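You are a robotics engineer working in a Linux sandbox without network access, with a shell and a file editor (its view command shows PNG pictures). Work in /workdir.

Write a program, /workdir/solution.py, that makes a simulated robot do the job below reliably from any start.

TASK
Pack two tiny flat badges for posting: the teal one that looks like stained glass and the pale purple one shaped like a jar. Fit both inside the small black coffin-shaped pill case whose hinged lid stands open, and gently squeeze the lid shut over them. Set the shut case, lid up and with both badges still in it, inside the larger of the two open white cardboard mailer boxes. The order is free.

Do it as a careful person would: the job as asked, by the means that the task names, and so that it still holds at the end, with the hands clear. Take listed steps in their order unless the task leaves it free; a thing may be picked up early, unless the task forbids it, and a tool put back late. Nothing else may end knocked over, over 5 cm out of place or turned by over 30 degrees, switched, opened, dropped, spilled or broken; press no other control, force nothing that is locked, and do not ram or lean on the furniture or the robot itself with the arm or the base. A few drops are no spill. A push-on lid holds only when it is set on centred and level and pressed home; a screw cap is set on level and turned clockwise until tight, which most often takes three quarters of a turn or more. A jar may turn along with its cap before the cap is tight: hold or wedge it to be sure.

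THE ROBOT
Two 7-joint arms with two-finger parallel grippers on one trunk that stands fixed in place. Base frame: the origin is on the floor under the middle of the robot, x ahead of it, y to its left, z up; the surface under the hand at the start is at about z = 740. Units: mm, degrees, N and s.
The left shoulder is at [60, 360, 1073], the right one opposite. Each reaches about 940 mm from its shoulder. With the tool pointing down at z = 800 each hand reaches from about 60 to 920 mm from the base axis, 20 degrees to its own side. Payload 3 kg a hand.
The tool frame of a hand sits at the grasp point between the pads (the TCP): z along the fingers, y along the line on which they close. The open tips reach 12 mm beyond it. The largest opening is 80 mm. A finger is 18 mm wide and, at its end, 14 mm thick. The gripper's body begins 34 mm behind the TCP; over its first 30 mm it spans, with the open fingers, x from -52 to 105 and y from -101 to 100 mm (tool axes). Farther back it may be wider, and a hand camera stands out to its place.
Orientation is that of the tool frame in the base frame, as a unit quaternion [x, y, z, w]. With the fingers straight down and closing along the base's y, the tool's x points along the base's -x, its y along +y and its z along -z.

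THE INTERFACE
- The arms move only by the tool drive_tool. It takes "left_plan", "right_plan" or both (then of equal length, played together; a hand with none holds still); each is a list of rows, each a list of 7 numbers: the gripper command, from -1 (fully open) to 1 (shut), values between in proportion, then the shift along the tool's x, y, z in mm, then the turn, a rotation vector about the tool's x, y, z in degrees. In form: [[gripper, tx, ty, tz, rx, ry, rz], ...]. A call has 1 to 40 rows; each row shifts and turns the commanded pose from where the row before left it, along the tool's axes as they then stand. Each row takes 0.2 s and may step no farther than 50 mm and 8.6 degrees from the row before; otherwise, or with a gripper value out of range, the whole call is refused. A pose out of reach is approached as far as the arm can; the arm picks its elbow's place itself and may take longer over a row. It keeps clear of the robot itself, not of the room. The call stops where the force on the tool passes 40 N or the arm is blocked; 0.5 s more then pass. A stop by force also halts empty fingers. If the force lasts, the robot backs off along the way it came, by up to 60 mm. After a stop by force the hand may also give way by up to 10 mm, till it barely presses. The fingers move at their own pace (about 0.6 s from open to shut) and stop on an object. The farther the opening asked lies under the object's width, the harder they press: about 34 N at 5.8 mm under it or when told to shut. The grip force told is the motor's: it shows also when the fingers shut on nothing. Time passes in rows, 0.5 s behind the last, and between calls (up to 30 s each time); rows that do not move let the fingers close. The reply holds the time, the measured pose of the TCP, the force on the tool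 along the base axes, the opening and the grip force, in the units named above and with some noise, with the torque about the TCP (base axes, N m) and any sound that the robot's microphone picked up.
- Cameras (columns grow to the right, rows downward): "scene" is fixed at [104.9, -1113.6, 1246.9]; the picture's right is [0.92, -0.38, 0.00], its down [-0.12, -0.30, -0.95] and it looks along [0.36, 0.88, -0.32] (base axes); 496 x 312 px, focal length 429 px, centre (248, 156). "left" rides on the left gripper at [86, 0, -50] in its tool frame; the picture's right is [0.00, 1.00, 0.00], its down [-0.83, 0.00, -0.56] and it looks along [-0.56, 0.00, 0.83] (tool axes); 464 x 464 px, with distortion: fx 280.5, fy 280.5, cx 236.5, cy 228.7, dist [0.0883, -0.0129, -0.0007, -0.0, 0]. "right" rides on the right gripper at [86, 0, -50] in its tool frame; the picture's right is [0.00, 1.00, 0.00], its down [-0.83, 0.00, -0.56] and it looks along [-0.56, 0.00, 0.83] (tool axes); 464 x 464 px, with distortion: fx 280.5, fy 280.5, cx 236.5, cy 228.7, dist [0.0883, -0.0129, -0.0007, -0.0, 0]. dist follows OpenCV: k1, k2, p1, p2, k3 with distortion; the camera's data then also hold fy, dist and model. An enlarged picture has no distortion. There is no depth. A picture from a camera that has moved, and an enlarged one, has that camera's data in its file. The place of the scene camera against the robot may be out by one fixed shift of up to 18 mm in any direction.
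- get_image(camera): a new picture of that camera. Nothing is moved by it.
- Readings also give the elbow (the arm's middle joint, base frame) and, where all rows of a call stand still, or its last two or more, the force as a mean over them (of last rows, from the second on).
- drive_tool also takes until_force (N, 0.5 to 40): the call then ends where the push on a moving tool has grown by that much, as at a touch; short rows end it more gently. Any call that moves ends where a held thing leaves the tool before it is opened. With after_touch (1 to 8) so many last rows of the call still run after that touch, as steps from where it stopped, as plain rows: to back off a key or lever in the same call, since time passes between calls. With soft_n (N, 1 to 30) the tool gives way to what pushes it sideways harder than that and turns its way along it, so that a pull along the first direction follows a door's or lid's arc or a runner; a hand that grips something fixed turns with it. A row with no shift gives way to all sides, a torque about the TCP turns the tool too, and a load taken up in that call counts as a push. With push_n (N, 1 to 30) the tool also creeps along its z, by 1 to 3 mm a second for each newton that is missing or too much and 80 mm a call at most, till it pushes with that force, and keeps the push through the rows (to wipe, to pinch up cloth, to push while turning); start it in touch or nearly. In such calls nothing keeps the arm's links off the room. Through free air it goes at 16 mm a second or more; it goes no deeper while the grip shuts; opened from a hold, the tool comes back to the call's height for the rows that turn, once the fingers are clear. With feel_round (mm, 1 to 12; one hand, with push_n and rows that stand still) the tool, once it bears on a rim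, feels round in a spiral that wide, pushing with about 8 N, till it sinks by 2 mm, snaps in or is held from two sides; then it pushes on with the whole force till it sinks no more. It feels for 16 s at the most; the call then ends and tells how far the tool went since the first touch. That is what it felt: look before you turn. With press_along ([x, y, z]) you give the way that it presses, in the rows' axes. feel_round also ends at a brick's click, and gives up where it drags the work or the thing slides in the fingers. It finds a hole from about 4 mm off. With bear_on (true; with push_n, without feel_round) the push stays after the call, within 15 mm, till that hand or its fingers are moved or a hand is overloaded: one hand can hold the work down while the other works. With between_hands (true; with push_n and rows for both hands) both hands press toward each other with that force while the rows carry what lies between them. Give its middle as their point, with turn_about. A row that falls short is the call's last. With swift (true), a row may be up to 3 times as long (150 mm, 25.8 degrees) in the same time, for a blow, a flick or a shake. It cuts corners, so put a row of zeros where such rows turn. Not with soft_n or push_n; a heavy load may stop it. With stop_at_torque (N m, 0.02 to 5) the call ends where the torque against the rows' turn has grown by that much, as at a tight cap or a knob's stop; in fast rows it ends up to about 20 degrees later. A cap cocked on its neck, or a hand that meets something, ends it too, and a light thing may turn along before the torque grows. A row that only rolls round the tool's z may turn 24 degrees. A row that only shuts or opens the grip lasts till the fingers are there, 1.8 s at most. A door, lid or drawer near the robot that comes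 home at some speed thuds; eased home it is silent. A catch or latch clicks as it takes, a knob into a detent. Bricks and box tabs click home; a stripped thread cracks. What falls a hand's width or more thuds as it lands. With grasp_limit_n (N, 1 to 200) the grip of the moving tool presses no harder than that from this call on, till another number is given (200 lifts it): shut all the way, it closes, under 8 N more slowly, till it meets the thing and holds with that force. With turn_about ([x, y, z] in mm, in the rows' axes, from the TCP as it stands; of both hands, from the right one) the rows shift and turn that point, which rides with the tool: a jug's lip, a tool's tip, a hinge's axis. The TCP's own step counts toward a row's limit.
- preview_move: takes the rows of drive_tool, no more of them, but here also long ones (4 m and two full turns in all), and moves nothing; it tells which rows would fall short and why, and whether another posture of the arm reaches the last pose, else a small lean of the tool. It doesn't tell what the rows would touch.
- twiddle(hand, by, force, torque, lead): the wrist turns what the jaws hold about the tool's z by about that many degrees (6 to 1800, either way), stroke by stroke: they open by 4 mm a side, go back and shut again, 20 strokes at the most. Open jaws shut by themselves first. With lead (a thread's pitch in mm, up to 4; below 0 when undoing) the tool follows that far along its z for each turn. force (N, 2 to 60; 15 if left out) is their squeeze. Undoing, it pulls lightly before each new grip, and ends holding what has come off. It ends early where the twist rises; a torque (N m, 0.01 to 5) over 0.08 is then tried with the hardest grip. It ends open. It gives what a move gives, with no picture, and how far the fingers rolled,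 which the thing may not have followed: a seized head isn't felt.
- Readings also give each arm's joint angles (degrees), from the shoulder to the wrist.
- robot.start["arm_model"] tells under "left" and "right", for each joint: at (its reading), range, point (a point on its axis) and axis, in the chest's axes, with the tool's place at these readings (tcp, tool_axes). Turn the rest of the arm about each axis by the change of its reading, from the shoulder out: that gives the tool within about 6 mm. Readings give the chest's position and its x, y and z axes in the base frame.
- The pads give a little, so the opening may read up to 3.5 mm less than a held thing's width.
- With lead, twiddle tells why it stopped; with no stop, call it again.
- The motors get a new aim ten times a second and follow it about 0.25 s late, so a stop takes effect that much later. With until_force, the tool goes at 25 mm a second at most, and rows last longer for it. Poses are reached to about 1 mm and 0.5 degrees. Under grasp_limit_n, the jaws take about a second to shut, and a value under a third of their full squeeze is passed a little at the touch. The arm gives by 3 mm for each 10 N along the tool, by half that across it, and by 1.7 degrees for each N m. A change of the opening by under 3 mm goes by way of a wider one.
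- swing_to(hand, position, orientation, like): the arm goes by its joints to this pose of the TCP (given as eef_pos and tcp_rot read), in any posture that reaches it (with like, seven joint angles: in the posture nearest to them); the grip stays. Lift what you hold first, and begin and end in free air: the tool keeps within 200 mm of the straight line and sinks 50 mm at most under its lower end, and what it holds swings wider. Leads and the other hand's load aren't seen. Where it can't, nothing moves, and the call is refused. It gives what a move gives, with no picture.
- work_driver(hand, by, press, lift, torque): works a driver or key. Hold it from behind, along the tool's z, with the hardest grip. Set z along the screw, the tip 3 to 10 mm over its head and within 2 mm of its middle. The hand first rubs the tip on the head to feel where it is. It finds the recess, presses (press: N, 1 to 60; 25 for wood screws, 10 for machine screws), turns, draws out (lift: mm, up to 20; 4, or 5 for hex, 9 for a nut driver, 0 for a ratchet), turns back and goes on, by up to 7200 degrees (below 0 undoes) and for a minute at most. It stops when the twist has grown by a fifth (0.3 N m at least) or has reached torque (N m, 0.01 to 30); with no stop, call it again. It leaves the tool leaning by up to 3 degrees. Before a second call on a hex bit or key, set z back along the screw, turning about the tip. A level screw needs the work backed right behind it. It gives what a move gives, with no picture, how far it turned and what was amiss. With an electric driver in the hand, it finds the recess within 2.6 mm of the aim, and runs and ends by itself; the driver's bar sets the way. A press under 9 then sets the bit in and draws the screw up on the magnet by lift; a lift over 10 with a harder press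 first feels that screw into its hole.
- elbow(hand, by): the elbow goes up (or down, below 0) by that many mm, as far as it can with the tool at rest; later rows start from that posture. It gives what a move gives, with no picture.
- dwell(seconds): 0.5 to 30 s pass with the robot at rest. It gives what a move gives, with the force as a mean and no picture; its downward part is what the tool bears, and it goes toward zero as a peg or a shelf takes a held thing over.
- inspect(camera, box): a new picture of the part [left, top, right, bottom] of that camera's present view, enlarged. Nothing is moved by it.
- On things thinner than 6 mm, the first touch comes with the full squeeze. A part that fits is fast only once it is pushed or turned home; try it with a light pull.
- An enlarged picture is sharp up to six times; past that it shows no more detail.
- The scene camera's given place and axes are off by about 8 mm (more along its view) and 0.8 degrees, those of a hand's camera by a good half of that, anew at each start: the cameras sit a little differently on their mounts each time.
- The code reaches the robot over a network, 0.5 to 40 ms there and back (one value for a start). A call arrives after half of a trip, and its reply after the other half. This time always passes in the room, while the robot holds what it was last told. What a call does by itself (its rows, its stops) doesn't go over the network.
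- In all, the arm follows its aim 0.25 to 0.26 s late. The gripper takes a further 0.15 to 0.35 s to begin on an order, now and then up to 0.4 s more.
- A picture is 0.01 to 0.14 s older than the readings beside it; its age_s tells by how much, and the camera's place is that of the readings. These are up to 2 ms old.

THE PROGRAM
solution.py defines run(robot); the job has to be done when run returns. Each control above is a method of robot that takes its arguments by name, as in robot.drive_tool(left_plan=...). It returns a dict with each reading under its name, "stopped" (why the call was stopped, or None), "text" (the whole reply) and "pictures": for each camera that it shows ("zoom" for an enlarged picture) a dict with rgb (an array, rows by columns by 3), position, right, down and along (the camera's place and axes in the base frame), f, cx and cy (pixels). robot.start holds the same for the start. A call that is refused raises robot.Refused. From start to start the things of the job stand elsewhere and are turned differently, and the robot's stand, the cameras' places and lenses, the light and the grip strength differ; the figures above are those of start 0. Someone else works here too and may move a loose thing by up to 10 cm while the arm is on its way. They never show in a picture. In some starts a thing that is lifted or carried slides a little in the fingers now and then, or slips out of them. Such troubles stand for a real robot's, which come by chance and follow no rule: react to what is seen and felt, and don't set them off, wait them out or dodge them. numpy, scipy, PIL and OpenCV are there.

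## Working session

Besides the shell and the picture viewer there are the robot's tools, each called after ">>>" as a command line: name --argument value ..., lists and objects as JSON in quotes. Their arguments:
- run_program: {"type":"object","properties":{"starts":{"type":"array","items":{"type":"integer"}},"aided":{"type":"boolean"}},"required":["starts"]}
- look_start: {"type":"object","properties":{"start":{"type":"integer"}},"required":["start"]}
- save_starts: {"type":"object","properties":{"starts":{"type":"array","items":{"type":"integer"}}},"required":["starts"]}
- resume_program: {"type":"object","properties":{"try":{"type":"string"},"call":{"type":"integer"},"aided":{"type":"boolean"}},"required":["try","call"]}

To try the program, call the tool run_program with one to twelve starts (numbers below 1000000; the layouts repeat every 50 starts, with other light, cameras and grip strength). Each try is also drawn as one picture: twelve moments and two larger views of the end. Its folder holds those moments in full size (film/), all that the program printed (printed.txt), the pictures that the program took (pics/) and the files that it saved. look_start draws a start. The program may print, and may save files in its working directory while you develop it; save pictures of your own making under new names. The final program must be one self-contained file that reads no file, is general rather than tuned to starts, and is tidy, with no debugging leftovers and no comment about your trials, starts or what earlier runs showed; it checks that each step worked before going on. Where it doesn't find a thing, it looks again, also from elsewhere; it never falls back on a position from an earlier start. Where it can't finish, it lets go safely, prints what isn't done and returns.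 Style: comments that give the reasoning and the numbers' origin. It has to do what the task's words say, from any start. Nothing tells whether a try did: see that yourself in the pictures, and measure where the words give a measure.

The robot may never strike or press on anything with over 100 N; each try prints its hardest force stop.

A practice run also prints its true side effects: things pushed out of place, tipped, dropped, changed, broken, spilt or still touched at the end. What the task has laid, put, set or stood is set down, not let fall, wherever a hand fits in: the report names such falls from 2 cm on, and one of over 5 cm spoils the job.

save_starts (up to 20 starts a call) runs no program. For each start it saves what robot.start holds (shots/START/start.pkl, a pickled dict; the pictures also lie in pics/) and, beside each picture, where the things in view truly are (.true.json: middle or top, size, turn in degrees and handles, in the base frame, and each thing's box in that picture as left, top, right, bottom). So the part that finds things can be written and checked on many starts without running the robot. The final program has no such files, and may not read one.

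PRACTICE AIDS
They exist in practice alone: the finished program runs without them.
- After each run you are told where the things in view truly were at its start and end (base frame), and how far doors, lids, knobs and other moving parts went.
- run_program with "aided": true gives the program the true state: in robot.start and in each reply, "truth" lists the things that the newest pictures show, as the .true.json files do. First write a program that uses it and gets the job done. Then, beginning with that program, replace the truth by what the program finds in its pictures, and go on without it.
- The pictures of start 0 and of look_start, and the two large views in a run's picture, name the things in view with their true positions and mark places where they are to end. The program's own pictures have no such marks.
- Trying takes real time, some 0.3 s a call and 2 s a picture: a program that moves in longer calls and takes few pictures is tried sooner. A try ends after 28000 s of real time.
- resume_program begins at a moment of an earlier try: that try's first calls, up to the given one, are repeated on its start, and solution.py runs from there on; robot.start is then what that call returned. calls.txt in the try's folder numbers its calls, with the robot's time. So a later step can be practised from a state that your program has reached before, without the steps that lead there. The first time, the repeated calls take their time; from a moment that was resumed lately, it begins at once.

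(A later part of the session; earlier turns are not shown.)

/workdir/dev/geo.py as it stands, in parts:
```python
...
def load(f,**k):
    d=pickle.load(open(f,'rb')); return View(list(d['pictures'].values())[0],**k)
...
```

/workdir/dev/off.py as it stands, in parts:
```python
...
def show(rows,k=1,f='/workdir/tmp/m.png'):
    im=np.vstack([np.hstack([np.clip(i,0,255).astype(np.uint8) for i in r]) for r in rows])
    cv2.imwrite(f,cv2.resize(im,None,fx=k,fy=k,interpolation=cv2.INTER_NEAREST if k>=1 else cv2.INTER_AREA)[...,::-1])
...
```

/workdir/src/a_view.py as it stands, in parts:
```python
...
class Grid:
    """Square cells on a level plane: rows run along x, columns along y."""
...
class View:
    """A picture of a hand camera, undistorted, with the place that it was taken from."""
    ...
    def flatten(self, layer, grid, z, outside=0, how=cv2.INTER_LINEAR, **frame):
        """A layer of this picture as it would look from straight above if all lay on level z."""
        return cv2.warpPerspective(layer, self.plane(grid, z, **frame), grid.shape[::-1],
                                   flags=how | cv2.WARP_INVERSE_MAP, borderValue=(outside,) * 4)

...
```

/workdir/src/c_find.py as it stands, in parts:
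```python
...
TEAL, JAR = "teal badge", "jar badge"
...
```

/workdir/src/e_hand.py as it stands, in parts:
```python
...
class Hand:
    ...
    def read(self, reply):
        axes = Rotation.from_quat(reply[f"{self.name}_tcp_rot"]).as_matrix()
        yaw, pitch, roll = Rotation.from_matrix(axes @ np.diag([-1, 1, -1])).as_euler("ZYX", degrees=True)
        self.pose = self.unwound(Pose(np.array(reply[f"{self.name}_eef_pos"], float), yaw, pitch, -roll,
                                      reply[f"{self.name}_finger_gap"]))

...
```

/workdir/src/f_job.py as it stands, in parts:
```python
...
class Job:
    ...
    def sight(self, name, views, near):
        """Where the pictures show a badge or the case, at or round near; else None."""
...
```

>>> run_program --starts '[2,13]' --aided true

```text
start 2: the program ran to its end; ended at 516 s after 297 calls; force stops 1, the hardest at 40 N; side effects: none; picture: runs/012_start2/film.png
truly, at the start (base frame, mm): stained glass badge middle [413.0, -262.0, 741.0], turned 93.0 degrees; hinged pill case middle [636.0, 86.0, 748.0], turned 180.0 degrees; skull jar badge middle [439.0, -206.0, 741.0], turned -8.0 degrees; pill case lid middle [667.0, 87.0, 772.0], turned to 115.0 degrees (shut 0.0, open 115.0); large white mailer box top [750.0, -211.0, 762.0], turned -132.0 degrees; right dust flap of the large white mailer box middle [687.0, -277.0, 844.0], turned to 125.0 degrees (shut 0.0, open 200.0); heart box lid middle [420.0, 31.0, 786.0], turned -90.0 degrees; bookmark middle [485.0, 173.0, 745.0], turned -90.0 degrees; pen button middle [529.0, 197.0, 746.0], slid to -0.0 (shut 0.0, open 5.0); spider pen middle [456.0, 202.0, 747.0], turned -95.0 degrees; key ring middle [448.0, 140.0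, 742.0], turned to -0.1 degrees (shut -80.0, open 80.0); lid of the large white mailer box middle [672.0, -140.0, 817.0], turned to 192.4 degrees (shut 0.0, open 205.0); skull charm middle [521.0, 234.0, 743.0], turned -90.0 degrees; feather page marker middle [451.0, 187.0, 743.0], turned -90.0 degrees; feather page marker middle [452.0, 184.0, 742.0], turned -90.0 degrees; feather page marker middle [454.0, 179.0, 741.0], turned -90.0 degrees
truly, at the end (base frame, mm): hinged pill case middle [636.0, 86.0, 748.0], turned -180.0 degrees; skull jar badge middle [404.0, -130.0, 741.0], turned -3.0 degrees; pill case lid middle [667.0, 87.0, 772.0], turned to 115.0 degrees (shut 0.0, open 115.0); coffin box lid middle [459.0, 348.0, 782.0], turned -90.0 degrees; printed zip pouch middle [455.0, 506.0, 756.0], its own corners [[398.0, 591.0, 753.0], [370.0, 430.0, 754.0], [548.0, 401.0, 759.0], [557.0, 633.0, 757.0]], 97% lying open; coffin box middle [459.0, 348.0, 759.0], turned -90.0 degrees; cat keychain middle [451.0, -598.0, 742.0], turned -90.0 degrees; postage stamp badge middle [550.0, -500.0, 741.0], turned -90.0 degrees; skeleton sock middle [467.0, 619.0, 747.0], its own corners [[399.0, 647.0, 741.0], [344.0, 517.0, 738.0], [629.0, 602.0, 747.0], [641.0, 670.0, 742.0]], 100% lying open; key ring middle [504.0, -606.0, 742.0], turned to 0.0 degrees (shut -80.0, open 80.0); back long flap of the tall grey carton middle [672.0, 736.0, 976.0], turned to 91.0 degrees (shut 0.0, open 200.0); ghost earrings on card middle [435.0, 293.0, 747.0], turned -90.0 degrees; skeleton hand on backing card middle [613.0, 514.0, 743.0], turned -90.0 degrees; potion bottle ornament middle [597.0, 378.0, 748.0], turned -90.0 degrees; potion bottle ornament middle [603.0,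 394.0, 744.0], turned -90.0 degrees; rag doll charm middle [542.0, 303.0, 747.0], turned -90.0 degrees
truly, parts that move: pill case lid turns from 0 (shut) to 115 (open) degrees: 115 at the start, 114.9 to 115 on the way, 115 at the end; right dust flap of the large white mailer box turns from 0 (shut) to 200 (open) degrees: 125 at the start, 125 to 125 on the way, 125 at the end; pen button slides from 0 (shut) to 5 (open) mm: -0 at the start, -0 to -0 on the way, -0 at the end; key ring turns from -80 (shut) to 80 (open) degrees: -0.1 at the start, -0.1 to 0 on the way, 0 at the end; lid of the large white mailer box turns from 0 (shut) to 205 (open) degrees: 192.4 at the start, 192.4 to 192.4 on the way, 192.4 at the end; back long flap of the tall grey carton turns from 0 (shut) to 200 (open) degrees: 91 at the start, 91 to 91 on the way, 91 at the end; right end flap of the tall grey carton turns from 0 (shut) to 200 (open) degrees: 100 at the start, 100 to 100 on the way, 100 at the end; tuck of the large white mailer box turns from 0 (shut) to 90 (open) degrees: 86 at the start, 86 to 86 on the way, 86 at the end
The teal badge has slid in the fingers; taking it anew.
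The teal badge has slid in the fingers; taking it anew.
Setback: the jar badge does not show where it was.
Setback: the jar badge does not show where it was.
Setback: the jar badge does not show where it was.
Setback: the jar badge does not show where it was.
Setback: the jar badge does not show where it was.
Setback: the jar badge does not show where it was.
Setback: the jar badge does not show where it was.
Setback: the jar badge does not show where it was.
Setback: the jar badge does not show where it was.
Setback: the jar badge does not show where it was.
Setback: the jar badge does not show where it was.
Setback: the jar badge does not show where it was.
Setback: the jar badge does not show where it was.
Not done: the jar badge is not in the case; the lid is not shut; the case is not in the mailer.

start 13: the program ran to its end; ended at 102 s after 65 calls; force stops 0; side effects: none; picture: runs/012_start13/film.png
truly, at the start (base frame, mm): stained glass badge middle [553.0, -365.0, 741.0], turned 38.0 degrees; hinged pill case middle [746.0, 106.0, 748.0], turned -13.0 degrees; skull jar badge middle [485.0, -127.0, 741.0], turned -107.0 degrees; pill case lid middle [715.0, 112.0, 772.0], turned to 115.0 degrees (shut 0.0, open 115.0); large white mailer box top [800.0, -161.0, 762.0], turned -132.0 degrees; right dust flap of the large white mailer box middle [737.0, -227.0, 844.0], turned to 125.0 degrees (shut 0.0, open 200.0); lid of the large white mailer box middle [722.0, -90.0, 817.0], turned to 192.4 degrees (shut 0.0, open 205.0); heart box lid middle [470.0, 81.0, 786.0], turned -90.0 degrees; tuck of the large white mailer box middle [678.0, -50.0, 806.0], turned to 86.0 degrees (shut 0.0, open 90.0); bookmark middle [535.0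, 223.0, 745.0], turned -90.0 degrees; spider pen middle [506.0, 252.0, 747.0], turned -95.0 degrees; key ring middle [498.0, 190.0, 742.0], turned to -0.1 degrees (shut -80.0, open 80.0); pen button middle [579.0, 247.0, 746.0], slid to -0.0 (shut 0.0, open 5.0); feather page marker middle [501.0, 237.0, 743.0], turned -90.0 degrees; feather page marker middle [502.0, 234.0, 742.0], turned -90.0 degrees; feather page marker middle [504.0, 229.0, 741.0], turned -90.0 degrees
truly, at the end (base frame, mm): stained glass badge middle [553.0, -365.0, 741.0], turned 38.0 degrees; hinged pill case middle [746.0, 106.0, 748.0], turned -13.0 degrees; pill case lid middle [715.0, 112.0, 772.0], turned to 115.0 degrees (shut 0.0, open 115.0); coffin box lid middle [509.0, 398.0, 782.0], turned -90.0 degrees; printed zip pouch middle [505.0, 556.0, 756.0], its own corners [[448.0, 641.0, 753.0], [420.0, 480.0, 754.0], [598.0, 451.0, 759.0], [607.0, 683.0, 757.0]], 97% lying open; coffin box middle [509.0, 398.0, 759.0], turned -90.0 degrees; cat keychain middle [501.0, -548.0, 742.0], turned -90.0 degrees; ghost earrings on card middle [485.0, 343.0, 747.0], turned -90.0 degrees; key ring middle [554.0, -556.0, 742.0], turned to 0.0 degrees (shut -80.0, open 80.0); postage stamp badge middle [600.0, -450.0, 741.0], turned -90.0 degrees; sticky note pack middle [510.0, 296.0, 744.0], turned -90.0 degrees; rag doll charm middle [592.0, 353.0, 747.0], turned -90.0 degrees; potion bottle ornament middle [647.0, 428.0, 748.0], turned -90.0 degrees; potion bottle ornament middle [653.0, 444.0, 744.0], turned -90.0 degrees; skeleton leg middle [638.0, 361.0, 754.0], turned to -15.0 degrees (shut -45.0, open 45.0); zombie charm middle [587.0, 314.0, 741.0], turned -90.0 degrees
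truly, parts that move: pill case lid turns from 0 (shut) to 115 (open) degrees: 115 at the start, 115 to 115 on the way, 115 at the end; right dust flap of the large white mailer box turns from 0 (shut) to 200 (open) degrees: 125 at the start, 125 to 125 on the way, 125 at the end; lid of the large white mailer box turns from 0 (shut) to 205 (open) degrees: 192.4 at the start, 192.4 to 192.4 on the way, 192.4 at the end; tuck of the large white mailer box turns from 0 (shut) to 90 (open) degrees: 86 at the start, 86 to 86 on the way, 86 at the end; key ring turns from -80 (shut) to 80 (open) degrees: -0.1 at the start, -0.1 to 0 on the way, 0 at the end; pen button slides from 0 (shut) to 5 (open) mm: -0 at the start, -0 to -0 on the way, -0 at the end; skeleton leg turns from -45 (shut) to 45 (open) degrees: -15 at the start, -15 to 9.3 on the way, -15 at the end; left dust flap of the large white mailer box turns from 0 (shut) to 200 (open) degrees: 96 at the start, 96 to 96 on the way, 96 at the end
Setback: the right hand did not get to [ 711.   84. 1079.].
Setback: the right hand did not get to [ 711.   84. 1080.].
Setback: the right hand did not get to [ 711.   84. 1079.].
Setback: the right hand did not get to [ 711.   84. 1078.].
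Setback: the right hand did not get to [ 711.   84. 1078.].
Setback: the right hand did not get to [ 711.   84. 1078.].
Setback: the right hand did not get to [ 711.   84. 1078.].
Setback: the right hand did not get to [ 711.   84. 1078.].
Setback: the right hand did not get to [ 711.   84. 1077.].
Setback: the right hand did not get to [ 711.   84. 1076.].
Setback: the right hand did not get to [ 711.   84. 1075.].
Setback: the right hand did not get to [ 711.   84. 1075.].
Setback: the right hand did not get to [ 711.   84. 1074.].
Not done: the teal badge is not in the case; the jar badge is not in the case; the lid is not shut; the case is not in the mailer.
```

```bash
cd /workdir && for s in 2 13; do echo == $s; cut -c1-200 runs/012_start$s/log.txt | head -70; done
```

```text
== 2
#0 survey
   [637.4  86.6 740.  173.4 115.1] {'teal badge': array([ 413.3, -262.5,  740. ,  -83.1]), 'jar badge': array([ 439.3, -206.8,  740. ,  -22.1])} [ 750.7 -211.3  761.5   47.7] {-1: 60, 1: 6}
#48 pick_badge teal badge
   way right 270 0 0.0 38 14
   51 sight teal badge [ 413.8 -261.6  740.   -92.9]  ([413.0, -262.0, 741.0], 93.0, 0, False)
   53 sight teal badge [ 414.7 -261.2  740.   -96.8]  ([413.0, -262.0, 741.0], 93.0, 0, False)
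      55 [414.5, -261.1, 752.3] 37.7 stops so far: 1, the hardest at 40 N stopped in row 6 (right hand): the force on the tool passed its limit at 40 N (the readings are from after the stop); the comm
      56 [414.6, -261.2, 752.2] 23.3 stops so far: 1, the hardest at 40 N
   grip [ 414.6 -261.2  752.2] 23.3
      58 [414.6, -260.9, 776.9] 23.3 stops so far: 1, the hardest at 40 N
      59 [414.6, -261.1, 791.8] 23.3 stops so far: 1, the hardest at 40 N
#59 lay_badge right
   way right 180 0.0 0.0 26 25
      60 [637.7, 81.5, 833.0] 23.3 stops so far: 1, the hardest at 40 N
      61 [637.7, 81.3, 833.0] 23.3 stops so far: 1, the hardest at 40 N
   62 sight pill case [636.8  85.7 740.  173.5 119.2] 0.97 ([636.0, 86.0, 748.0], 180.0, 0, 115.0)
      63 [637.4, 80.2, 786.0] 23.3 stops so far: 1, the hardest at 40 N
   64 sight pill case [636.5  85.7 740.  173.1 113.9] 0.93 ([636.0, 86.0, 748.0], 180.0, 0, 115.0)
   slid None
#64 put_down right
      65 [413.5, -260.1, 808.4] 23.2 stops so far: 1, the hardest at 40 N
      66 [414.1, -260.8, 792.9] 23.2 stops so far: 1, the hardest at 40 N
      67 [414.2, -260.9, 774.3] 23.2 stops so far: 1, the hardest at 40 N
      68 [414.3, -261.2, 752.9] 23.1 stops so far: 1, the hardest at 40 N stopped in row 20 (rig..touch
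      69 [414.3, -261.2, 752.9] 29.3 stops so far: 1, the hardest at 40 N
      70 [414.3, -261.2, 752.9] 38.2 stops so far: 1, the hardest at 40 N
      71 [414.4, -261.0, 777.8] 38.2 stops so far: 1, the hardest at 40 N
      72 [414.4, -262.0, 829.9] 38.2 stops so far: 1, the hardest at 40 N
   73 sight teal badge [ 411.  -260.2  740.   -87.8]  ([410.0, -261.0, 741.0], 98.0, 0, False)
#73 pick_badge teal badge
   way right 270 0 0.0 38 14
      74 [411.3, -260.2, 829.9] 38.2 stops so far: 1, the hardest at 40 N
      75 [410.7, -259.7, 828.7] 38.2 stops so far: 1, the hardest at 40 N
   76 sight teal badge [ 411.1 -259.8  740.   -88.1]  ([410.0, -261.0, 741.0], 98.0, 0, False)
      77 [410.7, -259.6, 782.4] 38.2 stops so far: 1, the hardest at 40 N
   78 sight teal badge [ 412.2 -259.9  740.   -94.2]  ([410.0, -261.0, 741.0], 98.0, 0, False)
      79 [412.3, -259.3, 756.0] 38.2 stops so far: 1, the hardest at 40 N
      80 [411.8, -259.7, 752.5] 38.2 stops so far: 1, the hardest at 40 N stopped in row 5 (righ..touch
      81 [411.8, -259.7, 752.4] 22.8 stops so far: 1, the hardest at 40 N
   grip [ 411.8 -259.7  752.4] 22.8
      83 [411.8, -260.0, 776.2] 22.8 stops so far: 1, the hardest at 40 N
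      84 [412.4, -260.0, 791.8] 22.8 stops so far: 1, the hardest at 40 N
#84 lay_badge right
   way right 180 0.0 0.0 26 25
      85 [635.1, 80.8, 832.9] 22.8 stops so far: 1, the hardest at 40 N
      86 [636.5, 80.8, 832.9] 22.8 stops so far: 1, the hardest at 40 N
   87 sight pill case [636.7  85.7 740.  173.5 119.4] 0.96 ([636.0, 86.0, 748.0], 180.0, 0, 115.0)
      88 [635.7, 80.4, 786.6] 22.8 stops so far: 1, the hardest at 40 N
   89 sight pill case [636.5  85.7 740.  173.1 113.9] 0.95 ([636.0, 86.0, 748.0], 180.0, 0, 115.0)
   slid None
#89 put_down right
      90 [413.6, -259.7, 808.6] 22.8 stops so far: 1, the hardest at 40 N
      91 [412.8, -259.2, 792.5] 22.8 stops so far: 1, the hardest at 40 N
      92 [412.2, -259.9, 774.7] 22.8 stops so far: 1, the hardest at 40 N
      93 [412.0, -260.6, 753.1] 22.8 stops so far: 1, the hardest at 40 N stopped in row 20 (rig..touch
      94 [411.9, -260.6, 753.1] 28.1 stops so far: 1, the hardest at 40 N
      95 [412.0, -260.6, 753.1] 38.2 stops so far: 1, the hardest at 40 N
      96 [411.6, -260.0, 778.0] 38.2 stops so far: 1, the hardest at 40 N
      97 [412.0, -259.9, 829.3] 38.2 stops so far: 1, the hardest at 40 N
   98 sight teal badge [ 410.1 -259.7  740.   -87.7]  ([409.0, -260.0, 741.0], 99.0, 0, False)
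#98 pick_badge teal badge
   way right 270 0 0.0 38 14
      99 [409.8, -259.7, 829.5] 38.2 stops so far: 1, the hardest at 40 N
      100 [409.9, -259.7, 829.5] 38.2 stops so far: 1, the hardest at 40 N
   101 sight teal badge [ 410.2 -259.9  740.   -86.8]  ([409.0, -260.0, 741.0], 99.0, 0, False)
      102 [410.4, -260.0, 782.3] 38.2 stops so far: 1, the hardest at 40 N
   103 sight teal badge [ 411.7 -259.4  740.   -97.9]  ([409.0, -260.0, 741.0], 99.0, 0, False)
      104 [410.8, -258.7, 756.4] 38.2 stops so far: 1, the hardest at 40 N
      105 [411.5, -259.1, 752.6] 38.2 stops so far: 1, the hardest at 40 N stopped in row 5 (righ..touch
      106 [412.0, -259.1, 752.6] 22.8 stops so far: 1, the hardest at 40 N
== 13
#0 survey
   [744.8 105.5 740.  340.6 115.3] {'teal badge': array([ 554.3, -364.7,  740. ,   47.5]), 'jar badge': array([ 486. , -127.2,  740. ,   57.7])} [ 801.7 -160.3  761.6   47.7] {-1: 34, 1: 6}
#48 slide_case
   drag None
   drag ('right', 330, 0, 0, 80, (array([708.8, 111.5, 740. , 340.6, 115.3]), array([672.8, 117.5, 740. , 340.6, 115.3])))
   !! the right hand did not get to [ 711.   84. 1079.]
#49 slide_case
   drag None
   drag ('right', 330, 0, 0, 80, (array([708.8, 111.5, 740. , 340.6, 115.3]), array([672.8, 117.5, 740. , 340.6, 115.3])))
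   !! the right hand did not get to [ 711.   84. 1080.]
#50 slide_case
   drag None
   drag ('right', 330, 0, 0, 80, (array([708.8, 111.5, 740. , 340.6, 115.3]), array([672.8, 117.5, 740. , 340.6, 115.3])))
   !! the right hand did not get to [ 711.   84. 1079.]
#51 slide_case
   drag None
   drag ('right', 330, 0, 0, 80, (array([708.8, 111.5, 740. , 340.6, 115.3]), array([672.8, 117.5, 740. , 340.6, 115.3])))
   !! the right hand did not get to [ 711.   84. 1078.]
#52 slide_case
   drag None
   drag ('right', 330, 0, 0, 80, (array([708.8, 111.5, 740. , 340.6, 115.3]), array([672.8, 117.5, 740. , 340.6, 115.3])))
   !! the right hand did not get to [ 711.   84. 1078.]
#53 slide_case
   drag None
   drag ('right', 330, 0, 0, 80, (array([708.8, 111.5, 740. , 340.6, 115.3]), array([672.8, 117.5, 740. , 340.6, 115.3])))
   !! the right hand did not get to [ 711.   84. 1078.]
#54 slide_case
   drag None
   drag ('right', 330, 0, 0, 80, (array([708.8, 111.5, 740. , 340.6, 115.3]), array([672.8, 117.5, 740. , 340.6, 115.3])))
   !! the right hand did not get to [ 711.   84. 1078.]
#55 slide_case
   drag None
   drag ('right', 330, 0, 0, 80, (array([708.8, 111.5, 740. , 340.6, 115.3]), array([672.8, 117.5, 740. , 340.6, 115.3])))
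   !! the right hand did not get to [ 711.   84. 1078.]
#56 slide_case
   drag None
   drag ('right', 330, 0, 0, 80, (array([708.8, 111.5, 740. , 340.6, 115.3]), array([672.8, 117.5, 740. , 340.6, 115.3])))
   !! the right hand did not get to [ 711.   84. 1077.]
#57 slide_case
   drag None
   drag ('right', 330, 0, 0, 80, (array([708.8, 111.5, 740. , 340.6, 115.3]), array([672.8, 117.5, 740. , 340.6, 115.3])))
   !! the right hand did not get to [ 711.   84. 1076.]
#58 slide_case
   drag None
   drag ('right', 330, 0, 0, 80, (array([708.8, 111.5, 740. , 340.6, 115.3]), array([672.8, 117.5, 740. , 340.6, 115.3])))
   !! the right hand did not get to [ 711.   84. 1075.]
#59 slide_case
   drag None
   drag ('right', 330, 0, 0, 80, (array([708.8, 111.5, 740. , 340.6, 115.3]), array([672.8, 117.5, 740. , 340.6, 115.3])))
   !! the right hand did not get to [ 711.   84. 1075.]
#60 slide_case
   drag None
   drag ('right', 330, 0, 0, 80, (array([708.8, 111.5, 740. , 340.6, 115.3]), array([672.8, 117.5, 740. , 340.6, 115.3])))
   !! the right hand did not get to [ 711.   84. 1074.]
```

```bash
cd /workdir && sed -i 's/if not l.startswith((.left.,.right.,.chest.,.time.))/if not l.startswith(("left","right","chest","time","stops so"))/' dev/trace.py; sed -n '27,33p' runs/012_start2/moves.txt | cut -c1-420; grep -n -A12 'lies_in' runs/012_start2/log.txt | grep -v 'stops so' | cut -c1-200 | head -20; ls runs/012_start2/*.pkl | sed 's/.*\///' | head -30 | tr '\n' ' '
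cat >> dev/off.py <<'E'
def fat(d):
    v=View.__new__(View); v.__dict__.update(d); v.grey=v.rgb.mean(axis=2,dtype=np.float32); return v
def ld(f): return pickle.load(open(f,'rb'))
E
cat > dev/u7.py <<'E'
exec(open('/workdir/dev/off.py').read())
r='runs/012_start2/'
a,b,sh=ld(r+'064_slid.pkl'); a,b=fat(a),fat(b); print(sh)
fl=[cv2.resize(v.flatten(v.rgb,Grid((-29,-29),(29,29),.25),sh[:,2].min(),axes=v.axes,origin=v.tcp),(464,464)) for v in (a,b)]
J=[ld(f) for f in sorted(glob.glob(r+'*sight.pkl'))]; J=[j for j in J if j[0]==JAR]
v=fat(J[0][1][0]); near=J[0][2]; print(near,J[0][4],[j[3] for j in J[:5]])
show([[a.rgb,b.rgb,v.rgb],fl+[fat(J[2][1][0]).rgb]],.9)
E
python dev/u7.py
```

```text
48 52.7 r 8 [420.5, -480.1, 1081.2] 79.8 0.0 [0.0, 0.2, 1.3]
49 76.1 r 27 [412.9, -262.5, 1080.6] 37.7 0.0 [0.3, -0.2, 0.5]
50 79.0 r 12 [413.8, -262.9, 829.4] 37.7 0.0 [0.3, -0.2, 0.1]
52 81.8 r 11 [413.6, -261.7, 783.2] 37.7 0.2 [-0.2, 0.2, 0.0]
54 83.8 r 7 [414.9, -261.2, 757.0] 37.7 0.0 [-0.8, -0.3, -0.4]
55 85.3 r 8 [414.5, -261.1, 752.3] 37.7 0.0 [-1.0, 1.1, 0.2] stops so far: 1, the hardest at 40 N stopped in row 6 (right hand): the force on the tool passed its limit at 40 N (the readings are from after the stop); the commanded pose is now the measured one
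56 88.6 r 4 [414.6, -261.2, 752.2] 23.3 8.1 [-1.2, -0.6, -0.2] stops so far: 1, the hardest at 40 N
88:   lies_in True ([635.0, 81.0, 744.0], 109.0, 0, False)
89-#120 pick_badge jar badge
90-   way right 180 0 0.0 38 20
93-   123 sight jar badge [ 440.3 -206.5  740.   -25. ]  ([439.0, -206.0, 741.0], -8.0, 0, False)
95-   125 sight jar badge None  ([404.0, -130.0, 741.0], -3.0, 0, False)
96-   !! the jar badge does not show where it was
97-#125 look_round jar badge
048_map.pkl 051_sight.pkl 053_sight.pkl 062_sight.pkl 064_sight.pkl 064_slid.pkl 073_sight.pkl 076_sight.pkl 078_sight.pkl 087_sight.pkl 089_sight.pkl 089_slid.pkl 098_sight.pkl 101_sight.pkl 103_sight.pkl 112_sight.pkl 114_sight.pkl 114_slid.pkl 120_sight.pkl 123_sight.pkl 125_sight.pkl 134_sight.pkl 137_sight.pkl 139_sight.pkl 148_sight.pkl 151_sight.pkl 153_sight.pkl 162_sight.pkl 165_sight.pkl 167_sight.pkl [[ -9.31 -12.01  12.22]
 [ -9.31 -12.     9.22]
 [  9.69 -11.98  12.18]
 [  9.69 -11.98   9.18]
 [ -9.34  11.99  12.22]
 [ -9.35  11.99   9.22]
 [  9.66  12.02  12.18]
 [  9.65  12.02   9.18]]
[ 439.35 -206.81  740.    -22.06] ([439.0, -206.0, 741.0], -8.0, 0, False) [array([ 440.27, -206.49,  740.  ,  -25.04]), None, array([ 405.03, -130.97,  740.  ,  -13.85]), array([ 405.54, -129.67,  740.  ,  -23.23]), None]
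```

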